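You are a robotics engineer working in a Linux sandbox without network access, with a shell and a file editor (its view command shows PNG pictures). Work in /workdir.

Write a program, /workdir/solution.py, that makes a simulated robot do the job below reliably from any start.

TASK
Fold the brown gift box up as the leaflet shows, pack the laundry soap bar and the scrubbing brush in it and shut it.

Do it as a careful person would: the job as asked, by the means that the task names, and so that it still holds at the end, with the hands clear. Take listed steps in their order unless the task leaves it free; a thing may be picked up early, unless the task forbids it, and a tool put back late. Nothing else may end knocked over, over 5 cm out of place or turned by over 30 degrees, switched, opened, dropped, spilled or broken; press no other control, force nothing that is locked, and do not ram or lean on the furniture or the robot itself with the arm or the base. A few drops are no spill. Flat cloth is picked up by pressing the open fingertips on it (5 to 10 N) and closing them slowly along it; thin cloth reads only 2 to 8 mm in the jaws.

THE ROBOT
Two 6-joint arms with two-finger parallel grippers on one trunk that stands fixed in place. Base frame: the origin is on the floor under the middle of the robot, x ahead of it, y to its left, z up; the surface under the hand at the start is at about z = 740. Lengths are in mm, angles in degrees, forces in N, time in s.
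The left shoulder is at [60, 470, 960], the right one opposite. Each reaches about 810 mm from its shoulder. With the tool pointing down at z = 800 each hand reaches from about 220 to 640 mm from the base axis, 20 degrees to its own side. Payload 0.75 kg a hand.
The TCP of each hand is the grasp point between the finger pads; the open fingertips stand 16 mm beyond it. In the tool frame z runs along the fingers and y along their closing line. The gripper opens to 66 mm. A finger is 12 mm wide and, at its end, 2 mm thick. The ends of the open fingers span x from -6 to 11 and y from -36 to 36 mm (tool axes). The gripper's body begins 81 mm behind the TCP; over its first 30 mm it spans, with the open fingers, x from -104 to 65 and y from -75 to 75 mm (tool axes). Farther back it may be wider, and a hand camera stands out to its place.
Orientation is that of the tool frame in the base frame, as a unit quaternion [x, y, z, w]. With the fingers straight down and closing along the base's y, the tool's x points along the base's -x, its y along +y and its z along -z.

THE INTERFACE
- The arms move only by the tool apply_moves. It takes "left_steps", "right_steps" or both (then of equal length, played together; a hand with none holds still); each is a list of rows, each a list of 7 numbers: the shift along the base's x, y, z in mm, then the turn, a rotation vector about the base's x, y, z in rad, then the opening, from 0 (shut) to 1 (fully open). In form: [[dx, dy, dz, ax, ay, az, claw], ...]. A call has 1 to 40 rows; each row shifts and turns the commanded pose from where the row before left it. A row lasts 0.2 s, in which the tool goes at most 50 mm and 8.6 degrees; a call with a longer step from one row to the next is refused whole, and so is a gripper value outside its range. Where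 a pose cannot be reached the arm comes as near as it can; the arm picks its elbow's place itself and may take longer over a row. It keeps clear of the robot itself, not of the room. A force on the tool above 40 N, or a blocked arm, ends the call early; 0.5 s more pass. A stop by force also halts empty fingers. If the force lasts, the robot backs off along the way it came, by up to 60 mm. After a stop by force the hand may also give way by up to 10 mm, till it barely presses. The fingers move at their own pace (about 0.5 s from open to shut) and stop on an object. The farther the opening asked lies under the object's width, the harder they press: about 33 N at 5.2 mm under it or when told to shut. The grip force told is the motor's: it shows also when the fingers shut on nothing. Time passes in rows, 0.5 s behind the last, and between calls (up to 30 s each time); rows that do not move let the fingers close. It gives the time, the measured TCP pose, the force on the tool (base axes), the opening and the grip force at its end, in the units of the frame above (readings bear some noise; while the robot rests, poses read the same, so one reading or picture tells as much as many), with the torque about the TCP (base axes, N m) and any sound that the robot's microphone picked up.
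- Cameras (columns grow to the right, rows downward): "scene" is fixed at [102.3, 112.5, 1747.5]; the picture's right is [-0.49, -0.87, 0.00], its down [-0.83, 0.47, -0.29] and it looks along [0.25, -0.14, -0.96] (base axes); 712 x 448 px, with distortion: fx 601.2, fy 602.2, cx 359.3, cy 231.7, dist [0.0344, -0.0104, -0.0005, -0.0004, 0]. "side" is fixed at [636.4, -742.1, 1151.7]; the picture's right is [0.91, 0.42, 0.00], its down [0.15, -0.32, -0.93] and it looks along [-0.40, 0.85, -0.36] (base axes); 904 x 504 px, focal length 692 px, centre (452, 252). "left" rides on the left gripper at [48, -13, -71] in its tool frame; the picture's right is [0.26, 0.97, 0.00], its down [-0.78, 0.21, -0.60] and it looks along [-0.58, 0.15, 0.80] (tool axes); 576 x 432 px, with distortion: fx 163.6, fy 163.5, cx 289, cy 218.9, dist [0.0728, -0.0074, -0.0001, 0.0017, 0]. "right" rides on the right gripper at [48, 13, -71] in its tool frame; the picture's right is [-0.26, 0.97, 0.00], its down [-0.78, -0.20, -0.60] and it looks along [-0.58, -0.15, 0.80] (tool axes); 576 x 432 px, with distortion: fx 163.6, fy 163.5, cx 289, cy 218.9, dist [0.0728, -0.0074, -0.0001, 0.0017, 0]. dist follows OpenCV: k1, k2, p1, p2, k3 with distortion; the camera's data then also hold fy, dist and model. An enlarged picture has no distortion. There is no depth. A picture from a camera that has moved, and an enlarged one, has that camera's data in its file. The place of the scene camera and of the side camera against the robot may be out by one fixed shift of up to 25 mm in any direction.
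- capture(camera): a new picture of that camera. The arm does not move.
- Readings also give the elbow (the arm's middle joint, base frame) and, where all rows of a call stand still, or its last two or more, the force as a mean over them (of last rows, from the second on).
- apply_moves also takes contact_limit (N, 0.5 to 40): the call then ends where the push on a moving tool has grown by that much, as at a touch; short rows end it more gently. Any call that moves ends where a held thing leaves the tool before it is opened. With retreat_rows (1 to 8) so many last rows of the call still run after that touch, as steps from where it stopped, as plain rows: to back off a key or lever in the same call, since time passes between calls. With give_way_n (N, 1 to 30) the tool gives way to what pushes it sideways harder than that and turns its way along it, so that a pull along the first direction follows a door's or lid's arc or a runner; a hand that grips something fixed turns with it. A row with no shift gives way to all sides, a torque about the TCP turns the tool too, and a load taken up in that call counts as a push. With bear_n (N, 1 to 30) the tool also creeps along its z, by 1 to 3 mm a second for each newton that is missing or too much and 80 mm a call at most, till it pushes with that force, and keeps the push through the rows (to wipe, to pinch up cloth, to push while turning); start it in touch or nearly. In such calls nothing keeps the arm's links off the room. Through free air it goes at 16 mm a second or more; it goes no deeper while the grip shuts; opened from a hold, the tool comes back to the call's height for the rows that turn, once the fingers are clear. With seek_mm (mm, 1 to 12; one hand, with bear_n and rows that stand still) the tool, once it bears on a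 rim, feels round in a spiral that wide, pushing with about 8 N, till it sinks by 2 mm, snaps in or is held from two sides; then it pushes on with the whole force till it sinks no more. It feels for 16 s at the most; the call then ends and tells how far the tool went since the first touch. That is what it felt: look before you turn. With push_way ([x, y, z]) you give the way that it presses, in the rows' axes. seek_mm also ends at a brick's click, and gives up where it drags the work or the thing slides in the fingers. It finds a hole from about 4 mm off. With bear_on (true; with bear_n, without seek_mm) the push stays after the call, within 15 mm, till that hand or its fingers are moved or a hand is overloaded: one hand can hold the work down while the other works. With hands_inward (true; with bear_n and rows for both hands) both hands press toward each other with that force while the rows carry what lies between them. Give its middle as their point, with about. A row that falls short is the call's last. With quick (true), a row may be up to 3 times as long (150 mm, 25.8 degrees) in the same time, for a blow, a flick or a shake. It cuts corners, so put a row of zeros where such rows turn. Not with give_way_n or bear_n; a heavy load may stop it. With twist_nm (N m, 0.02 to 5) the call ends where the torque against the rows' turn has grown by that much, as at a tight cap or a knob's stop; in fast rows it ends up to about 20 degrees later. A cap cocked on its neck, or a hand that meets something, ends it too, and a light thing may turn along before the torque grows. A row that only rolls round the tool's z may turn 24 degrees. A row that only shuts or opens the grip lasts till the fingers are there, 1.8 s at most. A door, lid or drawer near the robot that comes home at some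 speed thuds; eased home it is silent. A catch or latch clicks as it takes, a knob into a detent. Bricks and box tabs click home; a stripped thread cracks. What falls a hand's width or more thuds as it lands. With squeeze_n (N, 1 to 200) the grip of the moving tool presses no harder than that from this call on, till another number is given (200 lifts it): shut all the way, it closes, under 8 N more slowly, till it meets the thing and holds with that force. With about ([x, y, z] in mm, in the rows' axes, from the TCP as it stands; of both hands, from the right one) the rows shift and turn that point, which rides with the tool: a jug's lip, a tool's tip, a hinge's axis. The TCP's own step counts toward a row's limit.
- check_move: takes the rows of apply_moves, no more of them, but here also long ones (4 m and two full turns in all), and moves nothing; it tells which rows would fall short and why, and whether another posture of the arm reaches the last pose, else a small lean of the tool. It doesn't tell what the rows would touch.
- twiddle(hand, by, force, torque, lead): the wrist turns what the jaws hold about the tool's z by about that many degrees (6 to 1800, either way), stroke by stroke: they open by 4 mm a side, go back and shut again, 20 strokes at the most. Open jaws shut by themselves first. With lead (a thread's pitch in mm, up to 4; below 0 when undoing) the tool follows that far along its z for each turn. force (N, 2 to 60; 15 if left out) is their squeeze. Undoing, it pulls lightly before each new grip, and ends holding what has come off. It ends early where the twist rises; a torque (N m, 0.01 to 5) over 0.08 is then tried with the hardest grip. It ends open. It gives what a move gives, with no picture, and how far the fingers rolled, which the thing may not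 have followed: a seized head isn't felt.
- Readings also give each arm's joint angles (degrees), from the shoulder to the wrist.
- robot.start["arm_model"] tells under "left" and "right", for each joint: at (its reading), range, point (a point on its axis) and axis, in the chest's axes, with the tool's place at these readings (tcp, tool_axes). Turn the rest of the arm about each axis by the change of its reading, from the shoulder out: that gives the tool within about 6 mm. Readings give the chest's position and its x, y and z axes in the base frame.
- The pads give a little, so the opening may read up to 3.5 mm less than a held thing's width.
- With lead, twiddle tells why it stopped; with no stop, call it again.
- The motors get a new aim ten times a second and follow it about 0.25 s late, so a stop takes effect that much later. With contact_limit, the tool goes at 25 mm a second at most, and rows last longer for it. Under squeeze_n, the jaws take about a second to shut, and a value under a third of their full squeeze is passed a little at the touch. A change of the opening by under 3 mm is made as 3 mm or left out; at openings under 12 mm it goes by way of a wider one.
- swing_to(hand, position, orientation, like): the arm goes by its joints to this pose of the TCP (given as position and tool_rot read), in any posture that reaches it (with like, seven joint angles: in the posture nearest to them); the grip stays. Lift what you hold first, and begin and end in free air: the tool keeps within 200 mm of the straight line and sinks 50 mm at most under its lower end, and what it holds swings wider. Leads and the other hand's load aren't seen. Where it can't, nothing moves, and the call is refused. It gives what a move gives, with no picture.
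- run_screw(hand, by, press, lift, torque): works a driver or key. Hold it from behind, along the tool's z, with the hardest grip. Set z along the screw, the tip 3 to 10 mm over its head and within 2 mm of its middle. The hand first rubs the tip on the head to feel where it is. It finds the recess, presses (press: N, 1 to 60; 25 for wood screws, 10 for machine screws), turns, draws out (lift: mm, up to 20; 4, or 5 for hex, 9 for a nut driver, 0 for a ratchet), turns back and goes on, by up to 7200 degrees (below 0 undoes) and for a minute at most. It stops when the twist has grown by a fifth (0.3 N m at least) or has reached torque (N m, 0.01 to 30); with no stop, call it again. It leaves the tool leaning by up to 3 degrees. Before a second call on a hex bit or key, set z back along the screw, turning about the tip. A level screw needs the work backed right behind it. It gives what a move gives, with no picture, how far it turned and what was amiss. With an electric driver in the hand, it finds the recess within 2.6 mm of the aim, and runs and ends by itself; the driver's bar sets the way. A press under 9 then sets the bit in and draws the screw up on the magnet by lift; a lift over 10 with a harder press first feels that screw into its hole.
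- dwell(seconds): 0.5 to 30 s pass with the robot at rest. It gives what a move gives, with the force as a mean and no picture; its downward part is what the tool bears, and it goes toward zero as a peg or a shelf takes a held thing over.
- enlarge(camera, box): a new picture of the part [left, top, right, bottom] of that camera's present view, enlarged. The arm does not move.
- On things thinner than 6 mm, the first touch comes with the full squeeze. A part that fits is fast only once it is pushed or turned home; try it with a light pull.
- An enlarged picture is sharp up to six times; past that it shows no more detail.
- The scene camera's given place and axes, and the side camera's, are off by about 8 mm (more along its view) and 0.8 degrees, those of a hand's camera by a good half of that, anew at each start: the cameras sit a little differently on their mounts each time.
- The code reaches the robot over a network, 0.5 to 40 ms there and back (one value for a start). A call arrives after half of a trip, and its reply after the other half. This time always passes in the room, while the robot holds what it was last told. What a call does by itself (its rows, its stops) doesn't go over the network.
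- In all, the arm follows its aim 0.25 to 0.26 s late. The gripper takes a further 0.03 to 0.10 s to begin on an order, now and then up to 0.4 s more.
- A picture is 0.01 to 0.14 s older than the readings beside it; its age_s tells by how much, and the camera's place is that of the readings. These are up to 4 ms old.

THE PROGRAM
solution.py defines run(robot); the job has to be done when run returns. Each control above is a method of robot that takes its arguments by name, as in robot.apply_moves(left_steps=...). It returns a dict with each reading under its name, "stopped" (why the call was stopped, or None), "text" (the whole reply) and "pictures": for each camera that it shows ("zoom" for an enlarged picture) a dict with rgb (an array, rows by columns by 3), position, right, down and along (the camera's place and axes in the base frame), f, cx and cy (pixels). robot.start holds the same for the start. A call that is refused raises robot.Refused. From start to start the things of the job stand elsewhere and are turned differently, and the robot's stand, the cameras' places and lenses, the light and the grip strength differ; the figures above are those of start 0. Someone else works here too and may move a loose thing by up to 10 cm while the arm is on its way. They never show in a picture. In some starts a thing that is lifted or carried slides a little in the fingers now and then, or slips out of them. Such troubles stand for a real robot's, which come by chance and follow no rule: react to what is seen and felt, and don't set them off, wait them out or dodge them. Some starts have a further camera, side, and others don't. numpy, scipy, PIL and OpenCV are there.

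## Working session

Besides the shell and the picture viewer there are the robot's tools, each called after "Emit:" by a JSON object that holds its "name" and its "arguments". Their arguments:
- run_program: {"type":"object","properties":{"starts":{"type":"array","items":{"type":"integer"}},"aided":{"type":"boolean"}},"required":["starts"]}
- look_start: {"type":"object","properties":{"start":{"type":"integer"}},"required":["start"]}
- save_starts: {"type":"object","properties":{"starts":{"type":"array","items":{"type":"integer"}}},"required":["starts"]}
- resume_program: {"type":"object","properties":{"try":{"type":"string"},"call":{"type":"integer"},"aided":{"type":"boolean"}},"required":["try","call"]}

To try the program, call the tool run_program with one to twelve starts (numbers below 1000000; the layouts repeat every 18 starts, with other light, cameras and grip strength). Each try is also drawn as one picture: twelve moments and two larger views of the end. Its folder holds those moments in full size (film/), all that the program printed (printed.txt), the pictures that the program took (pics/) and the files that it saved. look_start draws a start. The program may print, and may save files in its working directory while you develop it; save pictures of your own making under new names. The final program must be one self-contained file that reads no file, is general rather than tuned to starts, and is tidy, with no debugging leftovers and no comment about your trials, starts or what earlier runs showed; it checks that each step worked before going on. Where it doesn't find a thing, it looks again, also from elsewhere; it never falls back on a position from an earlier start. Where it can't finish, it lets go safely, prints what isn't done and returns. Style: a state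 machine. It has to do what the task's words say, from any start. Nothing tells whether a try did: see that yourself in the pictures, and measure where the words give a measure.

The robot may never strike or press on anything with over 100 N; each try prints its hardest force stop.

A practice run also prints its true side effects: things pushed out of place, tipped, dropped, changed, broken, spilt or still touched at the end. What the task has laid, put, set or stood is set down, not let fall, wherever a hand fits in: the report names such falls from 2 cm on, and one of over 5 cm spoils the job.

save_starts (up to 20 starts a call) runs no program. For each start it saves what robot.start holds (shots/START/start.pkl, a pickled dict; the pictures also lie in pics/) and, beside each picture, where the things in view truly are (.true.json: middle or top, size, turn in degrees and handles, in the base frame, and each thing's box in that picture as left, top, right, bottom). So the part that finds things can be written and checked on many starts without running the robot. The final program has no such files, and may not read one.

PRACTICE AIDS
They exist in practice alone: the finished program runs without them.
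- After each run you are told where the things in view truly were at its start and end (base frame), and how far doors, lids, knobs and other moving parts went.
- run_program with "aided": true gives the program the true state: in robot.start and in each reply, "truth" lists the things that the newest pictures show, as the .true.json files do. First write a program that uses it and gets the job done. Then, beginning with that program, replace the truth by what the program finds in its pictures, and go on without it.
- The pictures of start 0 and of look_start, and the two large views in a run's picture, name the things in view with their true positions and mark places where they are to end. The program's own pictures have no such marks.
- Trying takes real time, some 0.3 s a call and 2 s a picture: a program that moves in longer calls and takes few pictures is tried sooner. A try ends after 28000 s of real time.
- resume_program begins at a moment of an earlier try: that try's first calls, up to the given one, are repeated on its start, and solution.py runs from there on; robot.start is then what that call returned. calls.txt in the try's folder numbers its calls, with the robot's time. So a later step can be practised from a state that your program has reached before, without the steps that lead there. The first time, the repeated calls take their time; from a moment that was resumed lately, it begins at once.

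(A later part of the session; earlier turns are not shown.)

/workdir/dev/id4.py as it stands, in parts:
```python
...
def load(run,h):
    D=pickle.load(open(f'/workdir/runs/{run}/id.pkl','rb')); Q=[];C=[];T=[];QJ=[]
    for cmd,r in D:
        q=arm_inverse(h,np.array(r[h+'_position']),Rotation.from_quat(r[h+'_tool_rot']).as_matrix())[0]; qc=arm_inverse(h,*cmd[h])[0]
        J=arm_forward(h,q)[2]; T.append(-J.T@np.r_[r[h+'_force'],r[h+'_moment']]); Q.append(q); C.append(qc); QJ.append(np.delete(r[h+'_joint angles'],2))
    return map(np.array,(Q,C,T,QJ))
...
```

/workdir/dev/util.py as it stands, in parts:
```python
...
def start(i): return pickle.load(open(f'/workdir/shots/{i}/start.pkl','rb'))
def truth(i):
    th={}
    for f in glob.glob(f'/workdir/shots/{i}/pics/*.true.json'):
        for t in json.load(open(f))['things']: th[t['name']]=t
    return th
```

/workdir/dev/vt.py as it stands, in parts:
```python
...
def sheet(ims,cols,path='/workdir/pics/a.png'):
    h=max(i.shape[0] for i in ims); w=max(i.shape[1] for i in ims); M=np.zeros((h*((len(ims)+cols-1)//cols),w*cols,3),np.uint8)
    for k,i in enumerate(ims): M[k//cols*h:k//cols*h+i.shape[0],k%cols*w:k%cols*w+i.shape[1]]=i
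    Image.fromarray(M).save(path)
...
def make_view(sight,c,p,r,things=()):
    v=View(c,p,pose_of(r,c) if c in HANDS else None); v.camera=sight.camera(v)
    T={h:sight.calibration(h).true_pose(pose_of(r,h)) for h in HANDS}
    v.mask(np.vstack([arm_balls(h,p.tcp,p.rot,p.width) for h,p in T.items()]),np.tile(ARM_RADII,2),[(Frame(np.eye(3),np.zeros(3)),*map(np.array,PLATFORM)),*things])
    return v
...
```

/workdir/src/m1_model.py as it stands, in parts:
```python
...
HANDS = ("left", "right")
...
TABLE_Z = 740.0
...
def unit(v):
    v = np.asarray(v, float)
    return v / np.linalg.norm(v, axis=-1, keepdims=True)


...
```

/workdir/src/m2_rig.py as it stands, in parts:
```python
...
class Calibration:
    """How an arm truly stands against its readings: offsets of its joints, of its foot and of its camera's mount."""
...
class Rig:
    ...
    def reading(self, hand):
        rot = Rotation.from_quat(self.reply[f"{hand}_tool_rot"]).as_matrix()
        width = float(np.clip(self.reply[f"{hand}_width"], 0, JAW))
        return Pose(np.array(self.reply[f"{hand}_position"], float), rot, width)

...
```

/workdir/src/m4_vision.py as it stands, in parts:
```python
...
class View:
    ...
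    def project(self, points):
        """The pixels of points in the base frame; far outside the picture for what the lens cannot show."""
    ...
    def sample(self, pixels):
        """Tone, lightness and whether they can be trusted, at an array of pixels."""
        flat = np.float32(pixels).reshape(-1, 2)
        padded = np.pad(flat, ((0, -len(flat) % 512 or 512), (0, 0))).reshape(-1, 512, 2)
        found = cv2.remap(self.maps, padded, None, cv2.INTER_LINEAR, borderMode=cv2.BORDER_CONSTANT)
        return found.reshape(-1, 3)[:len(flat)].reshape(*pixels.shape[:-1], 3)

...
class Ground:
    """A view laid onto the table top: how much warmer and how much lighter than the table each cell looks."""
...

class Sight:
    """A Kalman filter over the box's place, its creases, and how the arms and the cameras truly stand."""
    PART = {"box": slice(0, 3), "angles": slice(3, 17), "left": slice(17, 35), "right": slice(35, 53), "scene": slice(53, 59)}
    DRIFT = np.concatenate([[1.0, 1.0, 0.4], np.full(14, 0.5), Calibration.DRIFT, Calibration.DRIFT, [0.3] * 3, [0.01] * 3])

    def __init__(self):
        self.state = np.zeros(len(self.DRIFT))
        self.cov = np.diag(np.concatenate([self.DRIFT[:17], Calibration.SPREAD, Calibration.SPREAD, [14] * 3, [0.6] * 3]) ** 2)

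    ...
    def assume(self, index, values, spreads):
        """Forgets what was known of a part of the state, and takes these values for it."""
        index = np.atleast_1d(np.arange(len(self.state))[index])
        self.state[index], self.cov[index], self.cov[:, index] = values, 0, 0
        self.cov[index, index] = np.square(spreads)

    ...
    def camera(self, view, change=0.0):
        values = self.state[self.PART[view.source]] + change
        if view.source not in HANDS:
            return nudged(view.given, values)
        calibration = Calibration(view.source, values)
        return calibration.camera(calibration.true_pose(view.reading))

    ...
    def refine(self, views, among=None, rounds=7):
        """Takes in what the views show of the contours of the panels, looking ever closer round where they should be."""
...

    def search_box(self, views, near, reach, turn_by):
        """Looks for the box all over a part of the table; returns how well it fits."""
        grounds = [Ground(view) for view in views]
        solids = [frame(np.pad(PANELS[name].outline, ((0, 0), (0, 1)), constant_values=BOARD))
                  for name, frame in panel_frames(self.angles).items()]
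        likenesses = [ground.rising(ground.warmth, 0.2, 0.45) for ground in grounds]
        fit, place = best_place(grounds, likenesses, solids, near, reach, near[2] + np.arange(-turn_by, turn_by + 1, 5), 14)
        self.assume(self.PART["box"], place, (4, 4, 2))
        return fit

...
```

```bash
cd /workdir; cat src/m6_slide.py src/m7_job.py dev/harness.py dev/t1.py dev/vt.py dev/v7.py dev/build.sh dev/pr.sh
```

```text
# ---------------------------------------------------------------- sliding the box about

class Slide:
    """Slides the blank over the table under two pressing fingertips."""
    PRESS = 14.0
    DRAG = 0.5

    def __init__(self, angles):
        spots = lying(grid((-55, 0, 55), (-165, -105, -45, 45, 105, 170, 245)) + grid((-120, 120), (-45, 45)), angles)
        ways = [way for way in anchor_ways(spots, (0, 15, 28), 60, 90)]
        self.holds = Choice(ways, [(1, angles)])

    def grips(self, world, places):
        """A way for each hand to press on the blank at all of these places, or None."""
        options = {}
        for hand in HANDS:
            cost, balls = np.zeros(len(self.holds.ways)), []
            for place in places:
                there = replace(world, box=on_table(place))
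                numbers, costs, spheres = self.holds.within_reach(hand, there)
                on_top = there.edge.inverse()(there.box(self.holds.tcp[numbers, 1]))[:, 0] > 30
                paid = np.full(len(cost), np.inf)
                paid[numbers[on_top]] = costs[on_top]
                cost += paid / len(places)
                balls.append(dict(zip(numbers, spheres)))
            kept = {}
            for i in np.argsort(cost)[:np.isfinite(cost).sum()]:
                kept.setdefault(tuple(self.holds.ways[i].style), []).append(i)
            options[hand] = [(cost[i], self.holds.ways[i], [at[i] for at in balls]) for some in kept.values() for i in some[:6]]
        pairs = [(a[0] + b[0] + (220 / span) ** 2, a, b) for a, b in itertools.product(*options.values())
                 if (span := np.linalg.norm(a[1].style - b[1].style)) > 135]
        for _, a, b in sorted(pairs, key=lambda pair: pair[0])[:400]:
            if all(arm_gap(one, other).min() > 25 for one, other in zip(a[2], b[2])):
                return {"left": a[1], "right": b[1]}
        return None

    def plan(self, world, goal):
        """The grips and the place to which they get the blank: the goal or part of the way."""
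        for share in (1, 0.7, 0.45, 0.25):
            places = line_of_places(world.box.flat(), goal, 13)[:int(12 * share) + 1]
            grips = self.grips(world, [places[0], places[len(places) // 2], places[-1]])
            if grips:
                return grips, places[-1]
        raise Trouble("no hold from which to slide the box")

    def perform(self, job, grips, goal):
        rig, start = job.rig, job.world.box.flat()
        for hand in HANDS:
            rig.press_on(hand, grips[hand].keys[1].seen_from(job.seen[hand]), -self.PRESS * Z)
        holds = {hand: rig.pose(hand).opened(0).seen_from(on_table(start).inverse()) for hand in HANDS}
        way = max(np.linalg.norm(on_table(goal)(hold.tcp) - on_table(start)(hold.tcp)) for hold in holds.values())
        places = line_of_places(start, goal, int(way / 22) + 2)
        extra = {hand: -self.PRESS * Z for hand in HANDS}
        for before, place in zip([*places[:-1], places[-2]], [*places[1:], places[-1]]):
            poses = {hand: holds[hand].seen_from(on_table(place)) for hand in HANDS}
            drag = {hand: capped(poses[hand].tcp - on_table(before)(holds[hand].tcp), self.DRAG * self.PRESS) for hand in HANDS}
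            rig.move({hand: [rig.sprung(hand, poses[hand], extra[hand] + drag[hand])] for hand in HANDS}, step=8, angle=3)
            for hand in HANDS:
                level = poses[hand].shifted(Z * (rig.pose(hand).tcp - poses[hand].tcp)[2])
                sideways = capped((extra[hand] + 0.4 * rig.lag_force(hand, level)) * (1, 1, 0), 6)
                extra[hand] = sideways + Z * (extra[hand][2] - 0.5 * (self.PRESS + rig.effort(hand)[2]))
            job.note_slide(place, poses)
        here = {hand: rig.pose(hand).opened(0) for hand in HANDS}
        rig.move({hand: [here[hand], here[hand].shifted(Z * 20)] for hand in HANDS}, step=8)
        rig.move({hand: [here[hand].shifted(Z * (HOVER - 20))] for hand in HANDS}, step=25)


def line_of_places(start, goal, count):
    return start + np.outer(np.linspace(0, 1, count), [*(goal - start)[:2], wrap(goal[2] - start[2])])


def rim_points(angles):
    """Points along the edges of all panels, in the box frame."""
    points = []
    for name, frame in panel_frames(angles).items():
        corners = np.pad(PANELS[name].outline, ((0, 0), (0, 1)))
        for a, b in zip(corners, np.roll(corners, 1, 0)):
            points.extend(frame(np.linspace(a, b, int(np.linalg.norm(b - a) / 40) + 1, endpoint=False)))
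    return np.array(points)


def room_at(world, rim, places):
    """How much room the box has round it at each of these places, and before it would tip off the table."""
    c, s = cosd(places[:, 2:]), sind(places[:, 2:])
    points = np.vstack([rim, rim.mean(0)])
    points = np.stack([places[:, :1] + c * points[:, 0] - s * points[:, 1], places[:, 1:2] + s * points[:, 0] + c * points[:, 1],
                       TABLE_Z + points[:, 2] + 0 * c], -1)
    middles = np.stack([points[:, -1], np.pad(places[:, :2], ((0, 0), (0, 1)))], 1)
    return np.minimum(world.distance(points).min(1), world.edge.inverse()(middles)[..., 0].min(1) - 45)


def choose_place(world, now, later):
    """The place to slide the box to, so that one of the steps `now` and as many as may be of `later` can be done."""
    here, rim = world.box.flat(), rim_points(world.angles)
    least = min(12.0, room_at(world, rim, here[None])[0] - 1)

    def burden(place, bound):
        there = replace(world, box=on_table(place))
        total = np.hypot(*(place - here)[:2]) / 200 + abs(wrap(place[2] - here[2])) / 60
        if total > bound or room_at(world, rim, place[None])[0] < 20:
            return np.inf
        if not any(plan_cost(step, there) < EASY for step in now):
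            return np.inf
        if room_at(world, rim, line_of_places(here, place, 16)).min() < least:
            return np.inf
        for step, weight in later:
            if total < bound:
                total += weight * plan_cost(step, there)
        return total

    best, bound = None, np.inf
    coarse = np.array(list(itertools.product(range(300, 620, 45), range(-300, 301, 60), range(0, 360, 18))), float)
    coarse = coarse[np.argsort(np.hypot(*(coarse - here).T[:2]) / 200 + abs(wrap(coarse[:, 2] - here[2])) / 60)]
    nudges = np.array(list(itertools.product((-22, 0, 22), (-30, 0, 30), (-9, 0, 9))), float)
    for places in (coarse[room_at(world, rim, coarse) > 20], here + 2 * nudges, None):
        for place in best + nudges if places is None and best is not None else () if places is None else places:
            total = burden(place, bound)
            if total < bound:
                best, bound = place, total
    if best is None:
        raise Trouble("no place on the table suits the next step")
    return best


# ---------------------------------------------------------------- what is still to be folded

def across_from(side):
    return grid(-PANELS[side].out[0] * np.array([20, 45, 70]), (-100, -50, 0, 50, 100))


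def ears_of(side):
    return [ear for ear in EARS if PANELS[ear].parent == side]


def side_steps(angles):
    steps = []
    for name in SIDES:
        if angles[name] < 5:
            steps.append(Nick(name, angles, (-40, 0, 40)))
        elif angles[name] < 78 and max(angles[ear] for ear in ears_of(name)) < 30:
            steps.append(Fold(name, angles, (-50, 0, 50), across_from(name)))
    return steps


def ear_steps(angles):
    steps = []
    for side in SIDES:
        ears = [TuckEar(ear, angles) for ear in ears_of(side) if angles[ear] < 78]
        steps += ears if ears or angles[side] > 80 else [StandSide(side, angles, across_from(side))]
    return steps


def front_steps(angles):
    if angles["front wall"] > 82 and sum(angles[name] for name in ROLL) > 260:
        return []
    if angles["front wall"] > 30:
        return [RollOver(angles)]
    if edge_of("inner wall", angles)[2] > 6:
        return [RaiseFront(angles)]
    return [Nick("inner wall", angles, (-15, 0, 15))]


def lid_edge_steps(angles):
    steps = []
    for name in (*WINGS, "lid flap"):
        out = PANELS[name].out
        offsets = np.array([210.0, 222.0, 235.0]) * out[0] if name in WINGS else (-40, 0, 40)
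        if angles[name] < 5:
            steps.append(Nick(name, angles, offsets))
        elif angles[name] < 82:
            spots = grid(-out[0] * np.array([20, 45, 65]), (110, 160, 205, 250)) if name in WINGS else grid((-50, 0, 50), (45, 105, 150))
            steps.append(Fold(name, angles, offsets, spots, top=175.0, press=22.0))
    return steps


FOLDING = [side_steps, ear_steps, front_steps, lid_edge_steps]


def steps_ahead(stage, angles):
    """The steps that will be needed in this stage and the next, each with its weight in choosing a place."""
    ahead = []
    for weight, wanted in zip((1.0, 0.3), FOLDING[FOLDING.index(stage):]):
        while steps := wanted(angles):
            ahead += [(step, weight) for step in steps]
            for step in steps:
                angles = {**angles, **step.result}
    return ahead


class Job:
    def parked(self, hand):
        return Pose(*arm_forward(hand, PARKED[hand])[:2], 0.0)

    def slide_to(self, goal):
        step = Slide(self.world.angles)
        grips, place = step.plan(self.world, goal)
        travel(self.rig, self.world, {hand: grips[hand].keys[0].seen_from(self.world.box) for hand in HANDS})
        self.look()
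        step.perform(self, grips, place)
        self.look()

    def carry_out(self, step, plan):
        other = OTHER[plan.hand]
        goals = {plan.hand: plan.way.keys[0].seen_from(self.world.box),
                 other: plan.anchor.keys[0].seen_from(self.world.box) if plan.anchor else self.parked(other)}
        travel(self.rig, self.world, goals)
        self.rig.settle(*HANDS, within=3, tries=1)
        self.look()
        step.perform(self, plan)
        self.look()

    def fold(self, stage):
        """Does one step of a stage, or slides the box to where one can be done. True once the stage is complete."""
        steps = stage(self.world.angles)
        plans = [(plan, step) for step in steps if (plan := best_plan(step, self.world)) and plan.cost < BEARABLE]
        if plans:
            plan, step = min(plans, key=lambda pair: pair[0].cost)
            self.carry_out(step, plan)
        elif steps:
            self.slide_to(choose_place(self.world, steps, steps_ahead(stage, self.world.angles)))
        return not steps


# ================= dev harness (truth as sight) =================
import pickle, time as _time
np.set_printoptions(precision=1, suppress=True, linewidth=200)
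I = lambda v: ','.join(f'{x:.0f}' for x in v)
ROOMS = {(440, 101): ((250, 0, 0), (738, 136, 3))}

class DevRig(Rig):
    def __init__(s, robot):
        s.T = {}; s.shots = []; s.log = []; s.aim = {}; s.calls = 0
        super().__init__(robot); s.take(robot.start)
    def take(s, r):
        for t in r.get('truth') or []: s.T[t['name'].replace('brown gift box ', '')] = t
        if r.get('truth'): s.fresh = {t['name'].replace('brown gift box ', '') for t in r['truth']}
        s.calls += 1
        if 'left_position' in r:
            for l in r['text'].split('\n'):
                if not l.startswith(('t:', 'left_', 'right_', 'chest', 'left joints allow', 'right joints allow')): print('   NOTE', l[:300])
        s.log.append(({h: (p.tcp, p.rot) for h, p in s.aim.items()}, {k: v for k, v in r.items() if k != 'pictures'}))
        return super().take(r)
    def picture(s, c):
        p = super().picture(c)
        s.shots.append((c, p['position'], {k: v for k, v in s.reply.items() if k not in ('pictures', 'truth', 'text')}, dict(s.T), set(s.fresh))); return p
    def true_box(s):
        b = s.T['brown gift box']; return on_table([*b['centre'][:2], b['yaw']])
    def true_angles(s): return {k: s.T[k]['now'] if k in s.T else 0.0 for k in CREASES}
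    told = {}
    def brief(s, changes=False):
        b = s.T['brown gift box']; old, s.told = s.told, s.true_angles()
        short = lambda k: ''.join(w[0] for w in k.split())
        return f"t={s.reply['t']:.0f} #{s.calls - 1} ({b['centre'][0]:.0f},{b['centre'][1]:.0f},{b['yaw']:.0f}{'^%d' % b['tilt'] if b['tilt'] else ''}) " + ' '.join(f"{short(k)}={v:.{int(abs(v) < 9)}f}{'' if k in s.fresh else '?'}" for k, v in s.true_angles().items() if (abs(v - old.get(k, 0)) if changes else abs(v)) > 0.6)
    def zoom(s, c, X, half):
        s.cams = getattr(s, 'cams', {})
        if c not in s.cams: s.cams[c] = s.picture(c)
        p = s.cams[c]
        d = np.asarray(X, float) - p['position']; z = d @ p['along']
        u = p['cx'] + p['f'] * (d @ p['right']) / z; v = p['cy'] + p['f'] * (d @ p['down']) / z
        H, W = p['rgb'].shape[:2]; a = half * p['f'] / z; b = a * H / W
        u = np.clip(u, a, W - a); v = np.clip(v, b, H - b)
        s.robot.enlarge(camera=c, box=[int(max(0, u - a)), int(max(0, v - b)), int(min(W, u + a)), int(min(H, v + b))]); s.calls += 1

class DevJob(Job):
    def __init__(s, robot, room=((250, 0, 0), (738, 136, 3))):
        s.rig = DevRig(robot); s.rig.picture('side'); s.rig.picture('scene'); s.verbose = True; s.plan = None
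        s.world = World(None, on_table(room[0]), on_table(room[1]), {}, {}); s.look()
    snap = False
    def look(s):
        if s.snap:
            for c in (*HANDS, 'scene'): s.rig.picture(c)
        T = s.rig.T; w = s.world
        w.box = s.rig.true_box(); w.angles = s.rig.true_angles()
        for k, n in (('soap bar', 'laundry soap bar'), ('brush', 'scrubbing brush')):
            if n in T: w.things[k] = Frame(turn(Z, T[n]['yaw']), np.array([*T[n]['centre'][:2], T[n]['foot_top_z'][0]]))
        s.seen = {h: w.box for h in HANDS}
    def note(s, tag):
        if not s.verbose: return
        rig, h = s.rig, s.plan.hand; inv = s.seen[h].inverse()
        print("  ", tag, "tip", I(inv(rig.pose(h).tip(getattr(s.plan.way.style, 'finger', 0)))), 'F', I(inv.rot @ rig.effort(h)), 'A', I(inv.rot @ rig.effort(OTHER[h])), rig.brief(True))
    def carry_out(s, step, plan):
        s.plan = plan; k = plan.way.keys[1]
        print('==', type(step).__name__, step.name, plan.hand, f'cost {plan.cost:.1f}', 'z', I(k.rot[:, 2] * 10), 'tip', I(k.tip()), *(['anchor', I(plan.anchor.style), I(plan.anchor.keys[1].rot[:, 2] * 10)] if plan.anchor else []))
        s.snap = True; super().carry_out(step, plan); s.snap = False; print('   done', s.rig.brief())
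    def slide_to(s, goal):
        print('== Slide', I(goal), f'cpu {_time.process_time():.0f}'); super().slide_to(np.array(goal, float)); print('   done', s.rig.brief())
    def stage(s, stage, most=14):
        for _ in range(most):
            s.look()
            if s.fold(stage): return
        raise Trouble('too many steps')
    def note_slide(s, place, poses):
        if s.verbose > 1: print('   slide', I(place), *[f"lag {I(poses[h].tcp - s.rig.pose(h).tcp)} F {I(s.rig.effort(h))}" for h in HANDS], s.rig.brief()[:30])

def run(robot):
    job = DevJob(robot)
    try: main(job)
    except Exception:
        import traceback; print(traceback.format_exc()[-700:])
    finally:
        print('END', job.rig.brief()); print(' ' * 2600); pickle.dump(job.rig.log, open('log.pkl', 'wb')); pickle.dump(job.rig.shots, open('shots.pkl', 'wb'))

def roll_experiment(job, step, plan):
    rig, hand, grip, box = job.rig, plan.hand, plan.way.style, job.seen[plan.hand]
    job.rig.zoom('side', job.world.box([0, 0, 30]), 150)
    end = step.on_arc(grip, 180).seen_from(box)
    for w in (14, 10, 6):
        rig.go(hand, rig.sprung(hand, end, box.rot @ Y * 5).opened(w)); job.note(f'w {rig.pose(hand).width} {rig.reply[hand + "_grasp_force"]}')
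    job.rig.zoom('side', job.world.box([0, 0, 30]), 150)
    rig.go(hand, end.opened(40), end.opened(40), end.opened(40).shifted(Z * 70), step=15); job.note('open')
DevJob.roll_experiment = roll_experiment

def main(job):
    job.world.edge = on_table((206, 0, 0)); job.world.leaflet = on_table((674, -12, 12))
    for stage in FOLDING[:3]:
        job.stage(stage, 9); job.rig.zoom('side', job.world.box([0, 0, 30]), 200)
# offline helpers for vision work
import sys,glob,pickle,json,time; sys.path.insert(0,'/workdir/dev')
from util import loadpic,start,truth
from PIL import Image
exec(''.join(open(f).read() for f in sorted(glob.glob('/workdir/src/m*.py'))))
np.set_printoptions(precision=1,suppress=True,linewidth=200)
def overlay(pic,view,box,angles,zoom=1.5,mask=False):
    im=cv2.resize(pic['rgb'],None,fx=zoom,fy=zoom,interpolation=cv2.INTER_CUBIC).copy()
    if mask:
        m=cv2.resize(view.maps[...,2],None,fx=zoom,fy=zoom)<0.5; im[m]=im[m]//2+np.uint8([40,0,90])
    c=OUTLINE.contours(view,*OUTLINE.posed(box,angles))
    a,b=(view.project(c.middle+s*c.span) for s in (-.3,.3))
    for p,q,bare in zip(a,b,c.bare):
        if min(p.min(),q.min())>-999: cv2.line(im,tuple(np.int32(((p+.5)*zoom-.5)*16)),tuple(np.int32(((q+.5)*zoom-.5)*16)),(255,0,0) if bare else (0,0,255),1,cv2.LINE_AA,4)
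    return im
def sheet(ims,cols,path='/workdir/pics/a.png'):
    h=max(i.shape[0] for i in ims); w=max(i.shape[1] for i in ims); M=np.zeros((h*((len(ims)+cols-1)//cols),w*cols,3),np.uint8)
    for k,i in enumerate(ims): M[k//cols*h:k//cols*h+i.shape[0],k%cols*w:k%cols*w+i.shape[1]]=i
    Image.fromarray(M).save(path)
def pose_of(r,h): return Pose(np.array(r[h+'_position']),Rotation.from_quat(r[h+'_tool_rot']).as_matrix(),float(np.clip(r[h+'_width'],0,66)))
def make_view(sight,c,p,r,things=()):
    v=View(c,p,pose_of(r,c) if c in HANDS else None); v.camera=sight.camera(v)
    T={h:sight.calibration(h).true_pose(pose_of(r,h)) for h in HANDS}
    v.mask(np.vstack([arm_balls(h,p.tcp,p.rot,p.width) for h,p in T.items()]),np.tile(ARM_RADII,2),[(Frame(np.eye(3),np.zeros(3)),*map(np.array,PLATFORM)),*things])
    return v
def run_pics(run):
    "(number, camera, picture, readings) of a run that was not resumed"
    d=glob.glob('/workdir/runs/'+run)[0]; log=pickle.load(open(d+'/log.pkl','rb')); out=[]
    rs=[r for _,r in log if 'left_position' in r]
    for f in sorted(glob.glob(d+'/pics/*.png')):
        n,c=f.split('/')[-1][:-4].split('_'); p=loadpic(f)
        if c in HANDS:
            def dist(r): t=pose_of(r,c); return np.linalg.norm(t.tcp+t.rot@(48,13*MIRROR[c],-71)-p['position'])
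            out.append((int(n),c,p,min(rs,key=dist)))
    return out
from vt import *
np.set_printoptions(precision=2,suppress=True,linewidth=200)
def nominal(h):
    s=MIRROR[h]; right=np.array([-.26*s,.97,0]); along=np.array([-.58,-.15*s,.8]); along=unit(along); right=unit(right-along*(right@along))
    m=np.stack([right,np.cross(along,right),along],1)
    return Frame(m@from_rotvec(np.radians([.2,-.2*s,-.15*s])),np.array([48,13.*s,-71]))
G=[]  # groups: hand, prior mean, prior sd, [(view,width,pic)]
for i in range(36):
    for h in HANDS: G.append([h,np.array([0,-.9*MIRROR[h],0,0,0,0]),np.array([4,3,4,.45,.45,.45]),[(View(p:=start(i)['pictures'][h]),66.,p)]])
B={(15,'left'):[1.2,.7,-5.5,-.9,-.25,-.07],(15,'right'):[5.95,.25,-3.05,-.05,.45,.08],(3,'left'):[-4.8,.43,3.2,-.4,.2,-.12],(3,'right'):[.65,-2.5,-.4,.24,.3,.1]}
for s in (15,3):
    P=run_pics(f'035_start{s}')
    for k,h in enumerate(HANDS):
        g=G[2*s+k]; g[1]=np.r_[B[s,h][:3],0,0,0]; g[2]=np.array([.5]*3+[.45]*3)
        g[3]+=[(View(p),r[h+'_width'],p) for n,c,p,r in P if c==h and 20<r[h+'_width']<40][:4]
L0=np.array([[17.3,12.1,-20],[10.7,-.5,11.5],[2.7,-2.5,9.5],[-11,.86,-30]],float)
def mount(h,x): m=nominal(h); return Frame(from_rotvec(np.radians(x[3:]))@m.rot,m.origin+x[:3])
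def linepts(L,w,s): return np.array([[(a+(b-a)*s[:,None]+Y*w/2)*(1,f,1) for a,b in zip(L,L[1:])] for f in (1,-1)])
S=np.linspace(.2,.8,6)
def measure(v,L,w,reach,ends):
    p=v.project(linepts(L,w,S)); t=unit(p[:,:,-1]-p[:,:,0]); n=np.stack([-t[...,1],t[...,0]],-1)
    n*=np.sign(((p.mean(2)-p[:,[0,2]].mean((1,2))[:,None])*n).sum(-1))[...,None]
    ks=np.arange(-reach,reach+.1,.25); prof=np.exp(v.sample(p[:,:,:,None]+ks[:,None]*n[:,:,None,None])[...,1])
    lg=np.log(prof); d=lg[...,8:]-lg[...,:-8]; b=d.argmax(-1); out=np.zeros(b.shape); ok=d.max(-1)>.5; ok[:,1]&=ends
    for ix in np.ndindex(b.shape):
        k=b[ix]+4; k0=max(0,k-10); seg=prof[ix][k0:k+14]; mid=(seg[0]+seg[-1])/2; out[ix]=ks[k0]+.25*((seg<mid).sum()-.5)
    return p+out[...,None]*n[:,:,None],n,ok
X_=np.array([g[1] for g in G],float); L=L0.copy(); free=[0,1,3,4,5,6,7,8,9,10]
def resid(g,x,L,M):
    out=[]
    for (v,w,_),m in zip(g[3],M):
        v.camera=mount(g[0],x); p=v.project(linepts(L,w,np.r_[S-.02,S+.02])); a,b=p[:,:,:6],p[:,:,6:]; t=unit(b-a); d=m[0]-a
        out.append(((d[...,0]*t[...,1]-d[...,1]*t[...,0])*m[2]).ravel()/.5)
    return np.concatenate(out)
def bump(k): e=np.zeros(12); e[k]=.01; return e.reshape(4,3)
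for reach,ends in ((22,False),(8,False),(7,True),(5,True),(5,True)):
    M=[]
    for g,x in zip(G,X_):
        for v,w,_ in g[3]: v.camera=mount(g[0],x)
        M.append([measure(v,L,w,reach,ends) for v,w,_ in g[3]])
    for it in range(3):
        A=np.eye(10)/8**2; gg=-(L-L0).ravel()[free]/8**2; keep=[]
        for i,g in enumerate(G):
            r=resid(g,X_[i],L,M[i]); w=1/(1+r*r/(reach/3)**2); sig=g[2]
            Jx=np.array([(resid(g,X_[i]+e*.01,L,M[i])-r)/.01 for e in np.eye(6)]).T
            Jl=np.array([(resid(g,X_[i],L+bump(k),M[i])-r)/.01 for k in free]).T
            Hx=np.linalg.inv(Jx.T@(w[:,None]*Jx)+np.diag(sig**-2.)); gx=-Jx.T@(w*r)-(X_[i]-g[1])/sig**2; C=Jx.T@(w[:,None]*Jl)
            A+=Jl.T@(w[:,None]*Jl)-C.T@Hx@C; gg+=-Jl.T@(w*r)-C.T@Hx@gx; keep.append((Hx,gx,C,r))
        dl=np.linalg.solve(A,gg); L.ravel()[free]+=dl
        for i,(Hx,gx,C,r) in enumerate(keep): X_[i]+=Hx@(gx-C@dl)
    print(reach,L.reshape(-1),np.median([np.sqrt(np.mean(k[3]**2))*.5 for k in keep]))
print('sd L',np.sqrt(np.diag(np.linalg.inv(A))))
print('mean L/R',X_[0::2].mean(0),X_[1::2].mean(0),'std',X_.std(0)); print('post sd',np.sqrt(np.diag(keep[0][0])))
for i in (15,3): print(i,X_[2*i],X_[2*i+1])
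ims=[]
for i,k in ((30,0),(31,1)):
    g=G[i]; v,w,p=g[3][k]; v.camera=mount(g[0],X_[i]); im=cv2.resize(p['rgb'][160:260,210:370],None,fx=4,fy=4,interpolation=cv2.INTER_CUBIC)
    im=np.uint8(255*(im/255)**.6)
    for q in v.project(linepts(L,w,np.linspace(0,1,8))).reshape(-1,2): cv2.circle(im,tuple(np.int32((q+.5-(210,160))*4)),2,(255,0,0),-1)
    ims.append(im)
sheet(ims,2)
#!/bin/bash
# dev/build.sh [dev files...]  -> solution.py
cd /workdir
cat src/m*.py "$@" > solution.py
python3 -c "import ast;ast.parse(open('solution.py').read())"
#!/bin/bash
# last run's prints, optionally grepped
d=$(ls -d /workdir/runs/${RUN}* | tail -1); echo $d
grep -v '^ *$' $d/printed.txt | grep -E "${1:-.}" | cut -c1-${W:-170}
```

```bash
cd /workdir; cat dev/v11.py dev/v8.py dev/v10.py dev/util.py; python3 -c "
import json;d=json.load(open('shots/0/pics/000_scene.true.json'));print(str(d)[:200]); 
for t in (d if isinstance(d,list) else d['things']):
    if 'gift' not in t['name'] or t['name'].endswith('inside') or t['name'].endswith('box'): print(t)
"
```

```text
from vt import *
from v10 import shots
import copy
S=Sight(); S.state[17:35]=[0.7,0.2,-0.2,-1.7,1.4,-4.9,4.3,-0.8,-1.3,0,0,0,1.4,0.8,-6.2,-0.5,-0.4,0.1]; S.state[35:53]=[0.4,0,0.3,-1.9,3.4,-2.4,9.5,1.9,-0.4,-0.2,-0.1,0,5.7,0.3,-3.5,0,0,0]; S.cov[17:53,17:53]*=.05
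for run in ('038_start15','039_start15'):
    sh=[s for s in shots(run) if s[0]!='side']
    for k in [k for k in range(len(sh)-2) if sh[k][0]=='left'][1::2]:
        T=sh[k+2][3]; b=T['brown gift box']; tr=np.array([*b['centre'][:2],b['yaw']]); ang={n:T[n]['now'] if n in T else 0 for n in CREASES}
        S.assume(S.PART['box'],tr,(3,3,1)); S.assume(S.PART['angles'],list(ang.values()),[3]*14)
        V=[make_view(S,s[0],loadpic(s[1]),s[2]) for s in sh[k:k+3]]; S.refine(V); line=''; t=time.time()
        for n in CREASES:
            if n=='wall top': continue
            lo,hi=(-48,130) if n in EARS else (0,150); A=np.arange(lo,hi,3.); Q=copy.deepcopy(S); sc=np.array(Q.scan(V,[{n:a} for a in A]))
            near=abs(A-ang[n])<7; line+=f"{''.join(w[0] for w in n.split())}{ang[n]:.0f}:{sc[near].max():.0f}/{sc[~near].max():.0f}{'' if sc[near].max()>sc[~near].max() else '!%d'%A[sc.argmax()]} "
        print(sh[k][1][-12:-9],line,f'{time.time()-t:.1f}')
ims=[]
for i in (1,13,17,22,24,8):
    s=start(i); b=truth(i)['brown gift box']; S=Sight(); V=[make_view(S,c,s['pictures'][c],s) for c in ('scene',*HANDS)]
    S.assume(S.PART['box'],[*b['centre'][:2],b['yaw']],(15,15,3)); S.refine(V,rounds=9); G=Ground(V[0])
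    for a,sc in ((G.warmth,.7),(G.lightness,.7)):
        im=cv2.applyColorMap(np.uint8(np.clip(a/sc*127+127,0,255)),cv2.COLORMAP_TURBO)[...,::-1]*G.known[...,None]; ims.append(im[::-1,::-1])
sheet(ims,4)
from vt import *
ims=[]
for i in range(36):
    s=start(i); b=truth(i)['brown gift box']; S=Sight(); t=time.time()
    V=[make_view(S,c,s['pictures'][c],s) for c in ('scene',*HANDS)]
    fit=S.search_box(V,np.array([400,50,0.]),420,180); p0=S.state[:3].copy(); t1=time.time()-t
    S.assume(S.PART['box'],p0,(15,15,3)); S.refine(V,rounds=9); tr=np.array([*b['centre'][:2],b['yaw']])
    d=lambda p:np.r_[(p-tr)[:2],wrap(p[2]-tr[2])].round().astype(int)
    print(i,f'{fit:.2f}',d(p0),d(S.state[:3]),*[S.support([v],S.angles).sum(1).round().astype(int) for v in V],f'{t1:.1f} {time.time()-t-t1:.1f}')
    if i in (1,17): ims+=[overlay(s['pictures'][v.source],v,S.box,S.angles,1,True) for v in V]
sheet(ims,3)
from vt import *
def shots(run):
    d=glob.glob('/workdir/runs/'+run)[0]; sh=pickle.load(open(d+'/shots.pkl','rb')); fs=[f for f in sorted(glob.glob(d+'/pics/*.png')) if not f.endswith('zoom.png')]
    ps=[(f,json.load(open(f[:-3]+'json'))['position']) for f in fs][-len(sh):]
    return [(c,f,r,T,fresh) for (c,pos,r,T,fresh),(f,_) in zip(sh,ps)]
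if __name__=='__main__':
    S=Sight(); S.state[17:35]=[0.7,0.2,-0.2,-1.7,1.4,-4.9,4.3,-0.8,-1.3,0,0,0,1.4,0.8,-6.2,-0.5,-0.4,0.1]; S.state[35:53]=[0.4,0,0.3,-1.9,3.4,-2.4,9.5,1.9,-0.4,-0.2,-0.1,0,5.7,0.3,-3.5,0,0,0]; S.cov[17:53,17:53]*=.05
    ims=[]; sb=[]; si=[]; nb=[]; ni=[]
    for run in ('038_start15','039_start15'):
        sh=[s for s in shots(run) if s[0]!='side']
        for k in range(len(sh)-2):
            if sh[k][0]!='left': continue
            T=sh[k+2][3]; b=T['brown gift box']; tr=np.array([*b['centre'][:2],b['yaw']]); ang={n:T[n]['now'] if n in T else 0 for n in CREASES}
            S.assume(S.PART['box'],tr,(3,3,1)); S.assume(S.PART['angles'],list(ang.values()),[3]*14)
            P=[loadpic(s[1]) for s in sh[k:k+3]]; V=[make_view(S,s[0],p,s[2]) for s,p in zip(sh[k:k+3],P)]; S.refine(V)
            e=np.array(list(S.angles.values()))-list(ang.values())
            print(sh[k][1][-12:-9],S.state[:3]-tr,np.round(e).astype(int),*[S.support([v],S.angles).sum(1).round().astype(int) for v in V])
            for v in V:
                C=OUTLINE.contours(v,*OUTLINE.posed(S.box,S.angles)); _,t,st=C.evidence(v,12); ok=t[:,12]&t[:,3]
                sb+=list(st[C.bare&ok,10:15].max(1)); si+=list(st[~C.bare&ok,10:15].max(1)); nb+=list(st[C.bare&ok,1:6].max(1)); ni+=list(st[~C.bare&ok,1:6].max(1))
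            if sh[k][1][-12:-9] in('355','529') and '039' in run: ims+=[overlay(p,v,S.box,S.angles,1) for p,v in zip(P,V)]
    np.set_printoptions(precision=2)
    for n,a in zip(('bare','bare off','inner','inner off'),(sb,nb,si,ni)): print(n,len(a),np.percentile(a,[5,10,25,50,75,90]))
    sheet(ims,3)
import json, pickle, glob, numpy as np, cv2
from PIL import Image
def loadpic(path):
    p=json.load(open(path.replace('.png','.json')))
    p={k:(np.array(v) if isinstance(v,list) else v) for k,v in p.items()}
    p['rgb']=np.array(Image.open(path).convert('RGB'))
    return p
def proj(p,X):
    X=np.asarray(X,float)-p['position']
    z=X@p['along']; x=X@p['right']/z; y=X@p['down']/z
    if 'dist' in p and p['dist'] is not None:
        k1,k2,p1,p2,k3=p['dist']; r2=x*x+y*y; s=1+r2*(k1+r2*(k2+r2*k3))
        x,y=x*s+2*p1*x*y+p2*(r2+2*x*x), y*s+p1*(r2+2*y*y)+2*p2*x*y
    return np.stack([p['cx']+p['f']*x,p['cy']+p.get('fy',p['f'])*y],-1),z
def rectify(p,O,U,V,nu,nv):
    u,v=np.meshgrid(np.arange(nu),np.arange(nv))
    X=np.asarray(O)+u[...,None]*np.asarray(U)+v[...,None]*np.asarray(V)
    uv,z=proj(p,X); uv[z<=0]=-9
    return cv2.remap(p['rgb'],uv[...,0].astype(np.float32),uv[...,1].astype(np.float32),cv2.INTER_LINEAR)
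def start(i): return pickle.load(open(f'/workdir/shots/{i}/start.pkl','rb'))
def truth(i):
    th={}
    for f in glob.glob(f'/workdir/shots/{i}/pics/*.true.json'):
        for t in json.load(open(f))['things']: th[t['name']]=t
    return th
{'time_s': 0.0, 'things': [{'name': 'brown gift box', 'centre': [335.0, 76.0, 741.0], 'size': [183.0, 153.0, 3.0], 'yaw': -25.0, 'tilt': 0, 'foot_top_z': [740.0, 743.0], 'box': [266, 218, 362, 331]}, 
{'name': 'brown gift box', 'centre': [335.0, 76.0, 741.0], 'size': [183.0, 153.0, 3.0], 'yaw': -25.0, 'tilt': 0, 'foot_top_z': [740.0, 743.0], 'box': [266, 218, 362, 331]}
{'name': 'laundry soap bar', 'centre': [299.0, -271.0, 754.0], 'size': [105.0, 48.0, 28.0], 'yaw': 88.0, 'tilt': 0, 'foot_top_z': [740.0, 768.0], 'box': [464, 165, 532, 218]}
{'name': 'brown gift box inside', 'top': [335.0, 78.0, 743.0], 'size': [156.0, 116.0], 'yaw': -25.0}
{'name': 'scrubbing brush', 'centre': [428.0, -247.0, 755.0], 'size': [100.0, 44.0, 31.0], 'yaw': -18.0, 'tilt': 0, 'foot_top_z': [740.0, 771.0], 'box': [434, 110, 465, 169]}
```

View /workdir/start0/pics/000_scene.png

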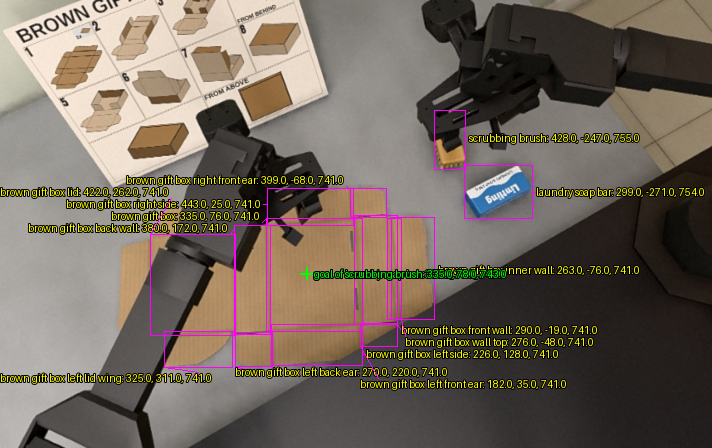

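```bash
cd /workdir/dev; cat > v12.py <<'E'
from vt import *
import os
def prep(i):
    s=start(i); b=truth(i)['brown gift box']; S=Sight(); V=[make_view(S,c,s['pictures'][c],s) for c in ('scene',*HANDS)]
    S.assume(S.PART['box'],[*b['centre'][:2],b['yaw']],(15,15,3)); S.refine(V,rounds=9); return s,S,V
if __name__=='__main__':
    ims=[]
    for i in range(18):
        s,S,V=prep(i); v=V[0]; G=Ground(v); px=np.float32(v.project(np.dstack([G.cells,np.full(G.SHAPE,TABLE_Z)])))
        im=cv2.remap(s['pictures']['scene']['rgb'],px,None,cv2.INTER_LINEAR); im=np.where(G.known[...,None],im,im//3)[::-1,::-1].copy()
        cv2.putText(im,str(i),(3,15),0,.5,(255,0,0)); ims.append(im)
    sheet(ims,5)
E
timeout 300 python3 v12.py
```

```text
(no output)
```

View /workdir/pics/a.png

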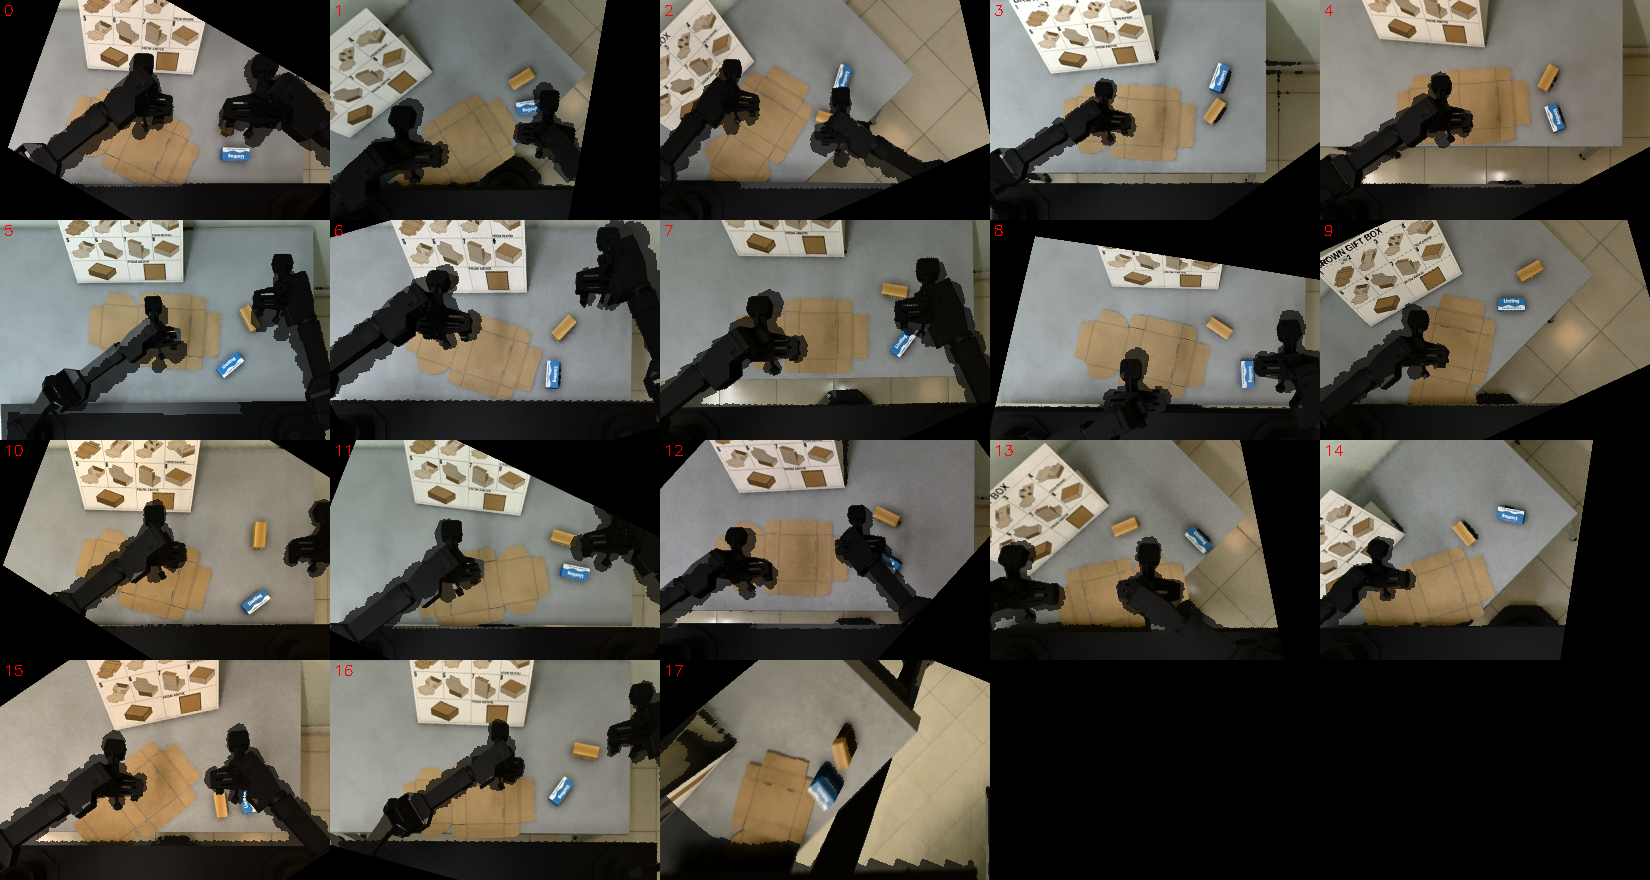

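```bash
cd /workdir; python3 - <<'E'
import re
p='src/m4_vision.py'; s=open(p).read()
s=s.replace('''    def search_box(self, views''','''    def see_fingers(self, view):
        """Finds how a hand's camera sits on its mount from the dark outlines of the open fingers."""
        corners = np.array([(FINGER_OUTLINE + Y * view.reading.width / 2) * (1, finger, 1) for finger in (1, -1)])
        points = corners[:, :-1, None] + np.diff(corners, axis=1)[:, :, None] * np.linspace(0.2, 0.8, 6)[:, None]
        values, firmness = np.zeros(6), np.diag(Calibration.SPREAD[Calibration.MOUNT] ** -2)

        def pixels(mount):
            view.camera = Calibration(view.source, np.append(np.zeros(12), mount)).mount
            return view.project(points)

        for reach in (22, 9, 7, 5, 5):
            at = pixels(values)
            out = unit(at[:, :, -1] - at[:, :, 0])[:, :, None, ::-1] * (1, -1)
            out = out * np.sign(((at - at[:, ::2].mean((1, 2))[:, None, None]) * out).sum(-1).mean(-1))[..., None, None]
            steps = np.arange(-reach, reach, 0.5)
            light = view.sample(at[..., None, :] + steps[:, None] * out[..., None, :])[..., 1]
            rise = light[..., 4:] - light[..., :-4]
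            near = abs(steps - steps[rise.argmax(-1) + 2][..., None] - 0.5) < 3
            slope = np.maximum(np.gradient(np.exp(light), axis=-1), 0) * near + 1e-9
            offsets, sure = (slope @ steps / slope.sum(-1)).ravel(), rise.max(-1) > 0.5
            sure[:, 1] &= reach < 8
            rows = np.array([((pixels(values + step) - at) * out).sum(-1).ravel() for step in np.eye(6) * 0.1]).T / 0.1
            change = np.zeros(6)
            for misfit in (20, reach / 3, reach / 6, reach / 6):
                weights = 2 * sure.ravel() / (1 + ((offsets - rows @ change) / misfit) ** 2)
                cov = np.linalg.inv(firmness + rows.T @ (rows * weights[:, None]))
                change = cov @ (rows.T @ (weights * offsets) - firmness @ values)
            values = values + change
        self.assume(np.arange(self.PART[view.source].stop - 6, self.PART[view.source].stop), values, 2 * np.sqrt(np.diag(cov)))
        view.camera = self.camera(view)

    def search_box(self, views''')
s=s.replace('''class Sight:''','''FINGER_OUTLINE = np.array([(15.6, 17.5, -20), (8.75, 0.3, 16.4), (-1.25, 0, 15.6), (-17.7, 4.5, -30)])


class Sight:''')
open(p,'w').write(s)
E
cd dev; cat > v13.py <<'E'
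from vt import *
R=[]
for i in range(36):
    s=start(i); S=Sight()
    for h in HANDS:
        v=make_view(S,h,s['pictures'][h],s); S.see_fingers(v); R.append(np.r_[S.state[S.PART[h]][12:],np.sqrt(np.diag(S.cov))[S.PART[h]][12:]])
        if i in (15,3): print(i,h,R[-1])
R=np.array(R); print(R.mean(0),R.std(0),abs(R).max(0))
E
timeout 300 python3 v13.py
```

```text
3 left [-5.1  0.1  3.8 -0.   0.1 -0.2  0.7  1.1  0.7  0.5  0.6  0.4]
3 right [ 0.3 -2.7 -0.2  0.3  0.  -0.1  0.8  1.2  0.8  0.6  0.7  0.4]
15 left [ 1.5  0.9 -5.7 -0.4 -0.1  0.3  0.9  1.3  0.9  0.6  0.7  0.4]
15 right [ 5.9  0.3 -2.8 -0.   0.   0.2  0.9  1.3  0.9  0.6  0.7  0.5]
[-0.1  0.1 -0.3 -0.1  0.   0.1  0.8  1.2  0.8  0.6  0.7  0.4] [4.5 2.8 4.6 0.2 0.1 0.2 0.1 0.1 0.1 0.  0.  0. ] [ 8.8  9.5 10.7  0.5  0.2  0.6  0.9  1.4  1.   0.6  0.7  0.5]
```

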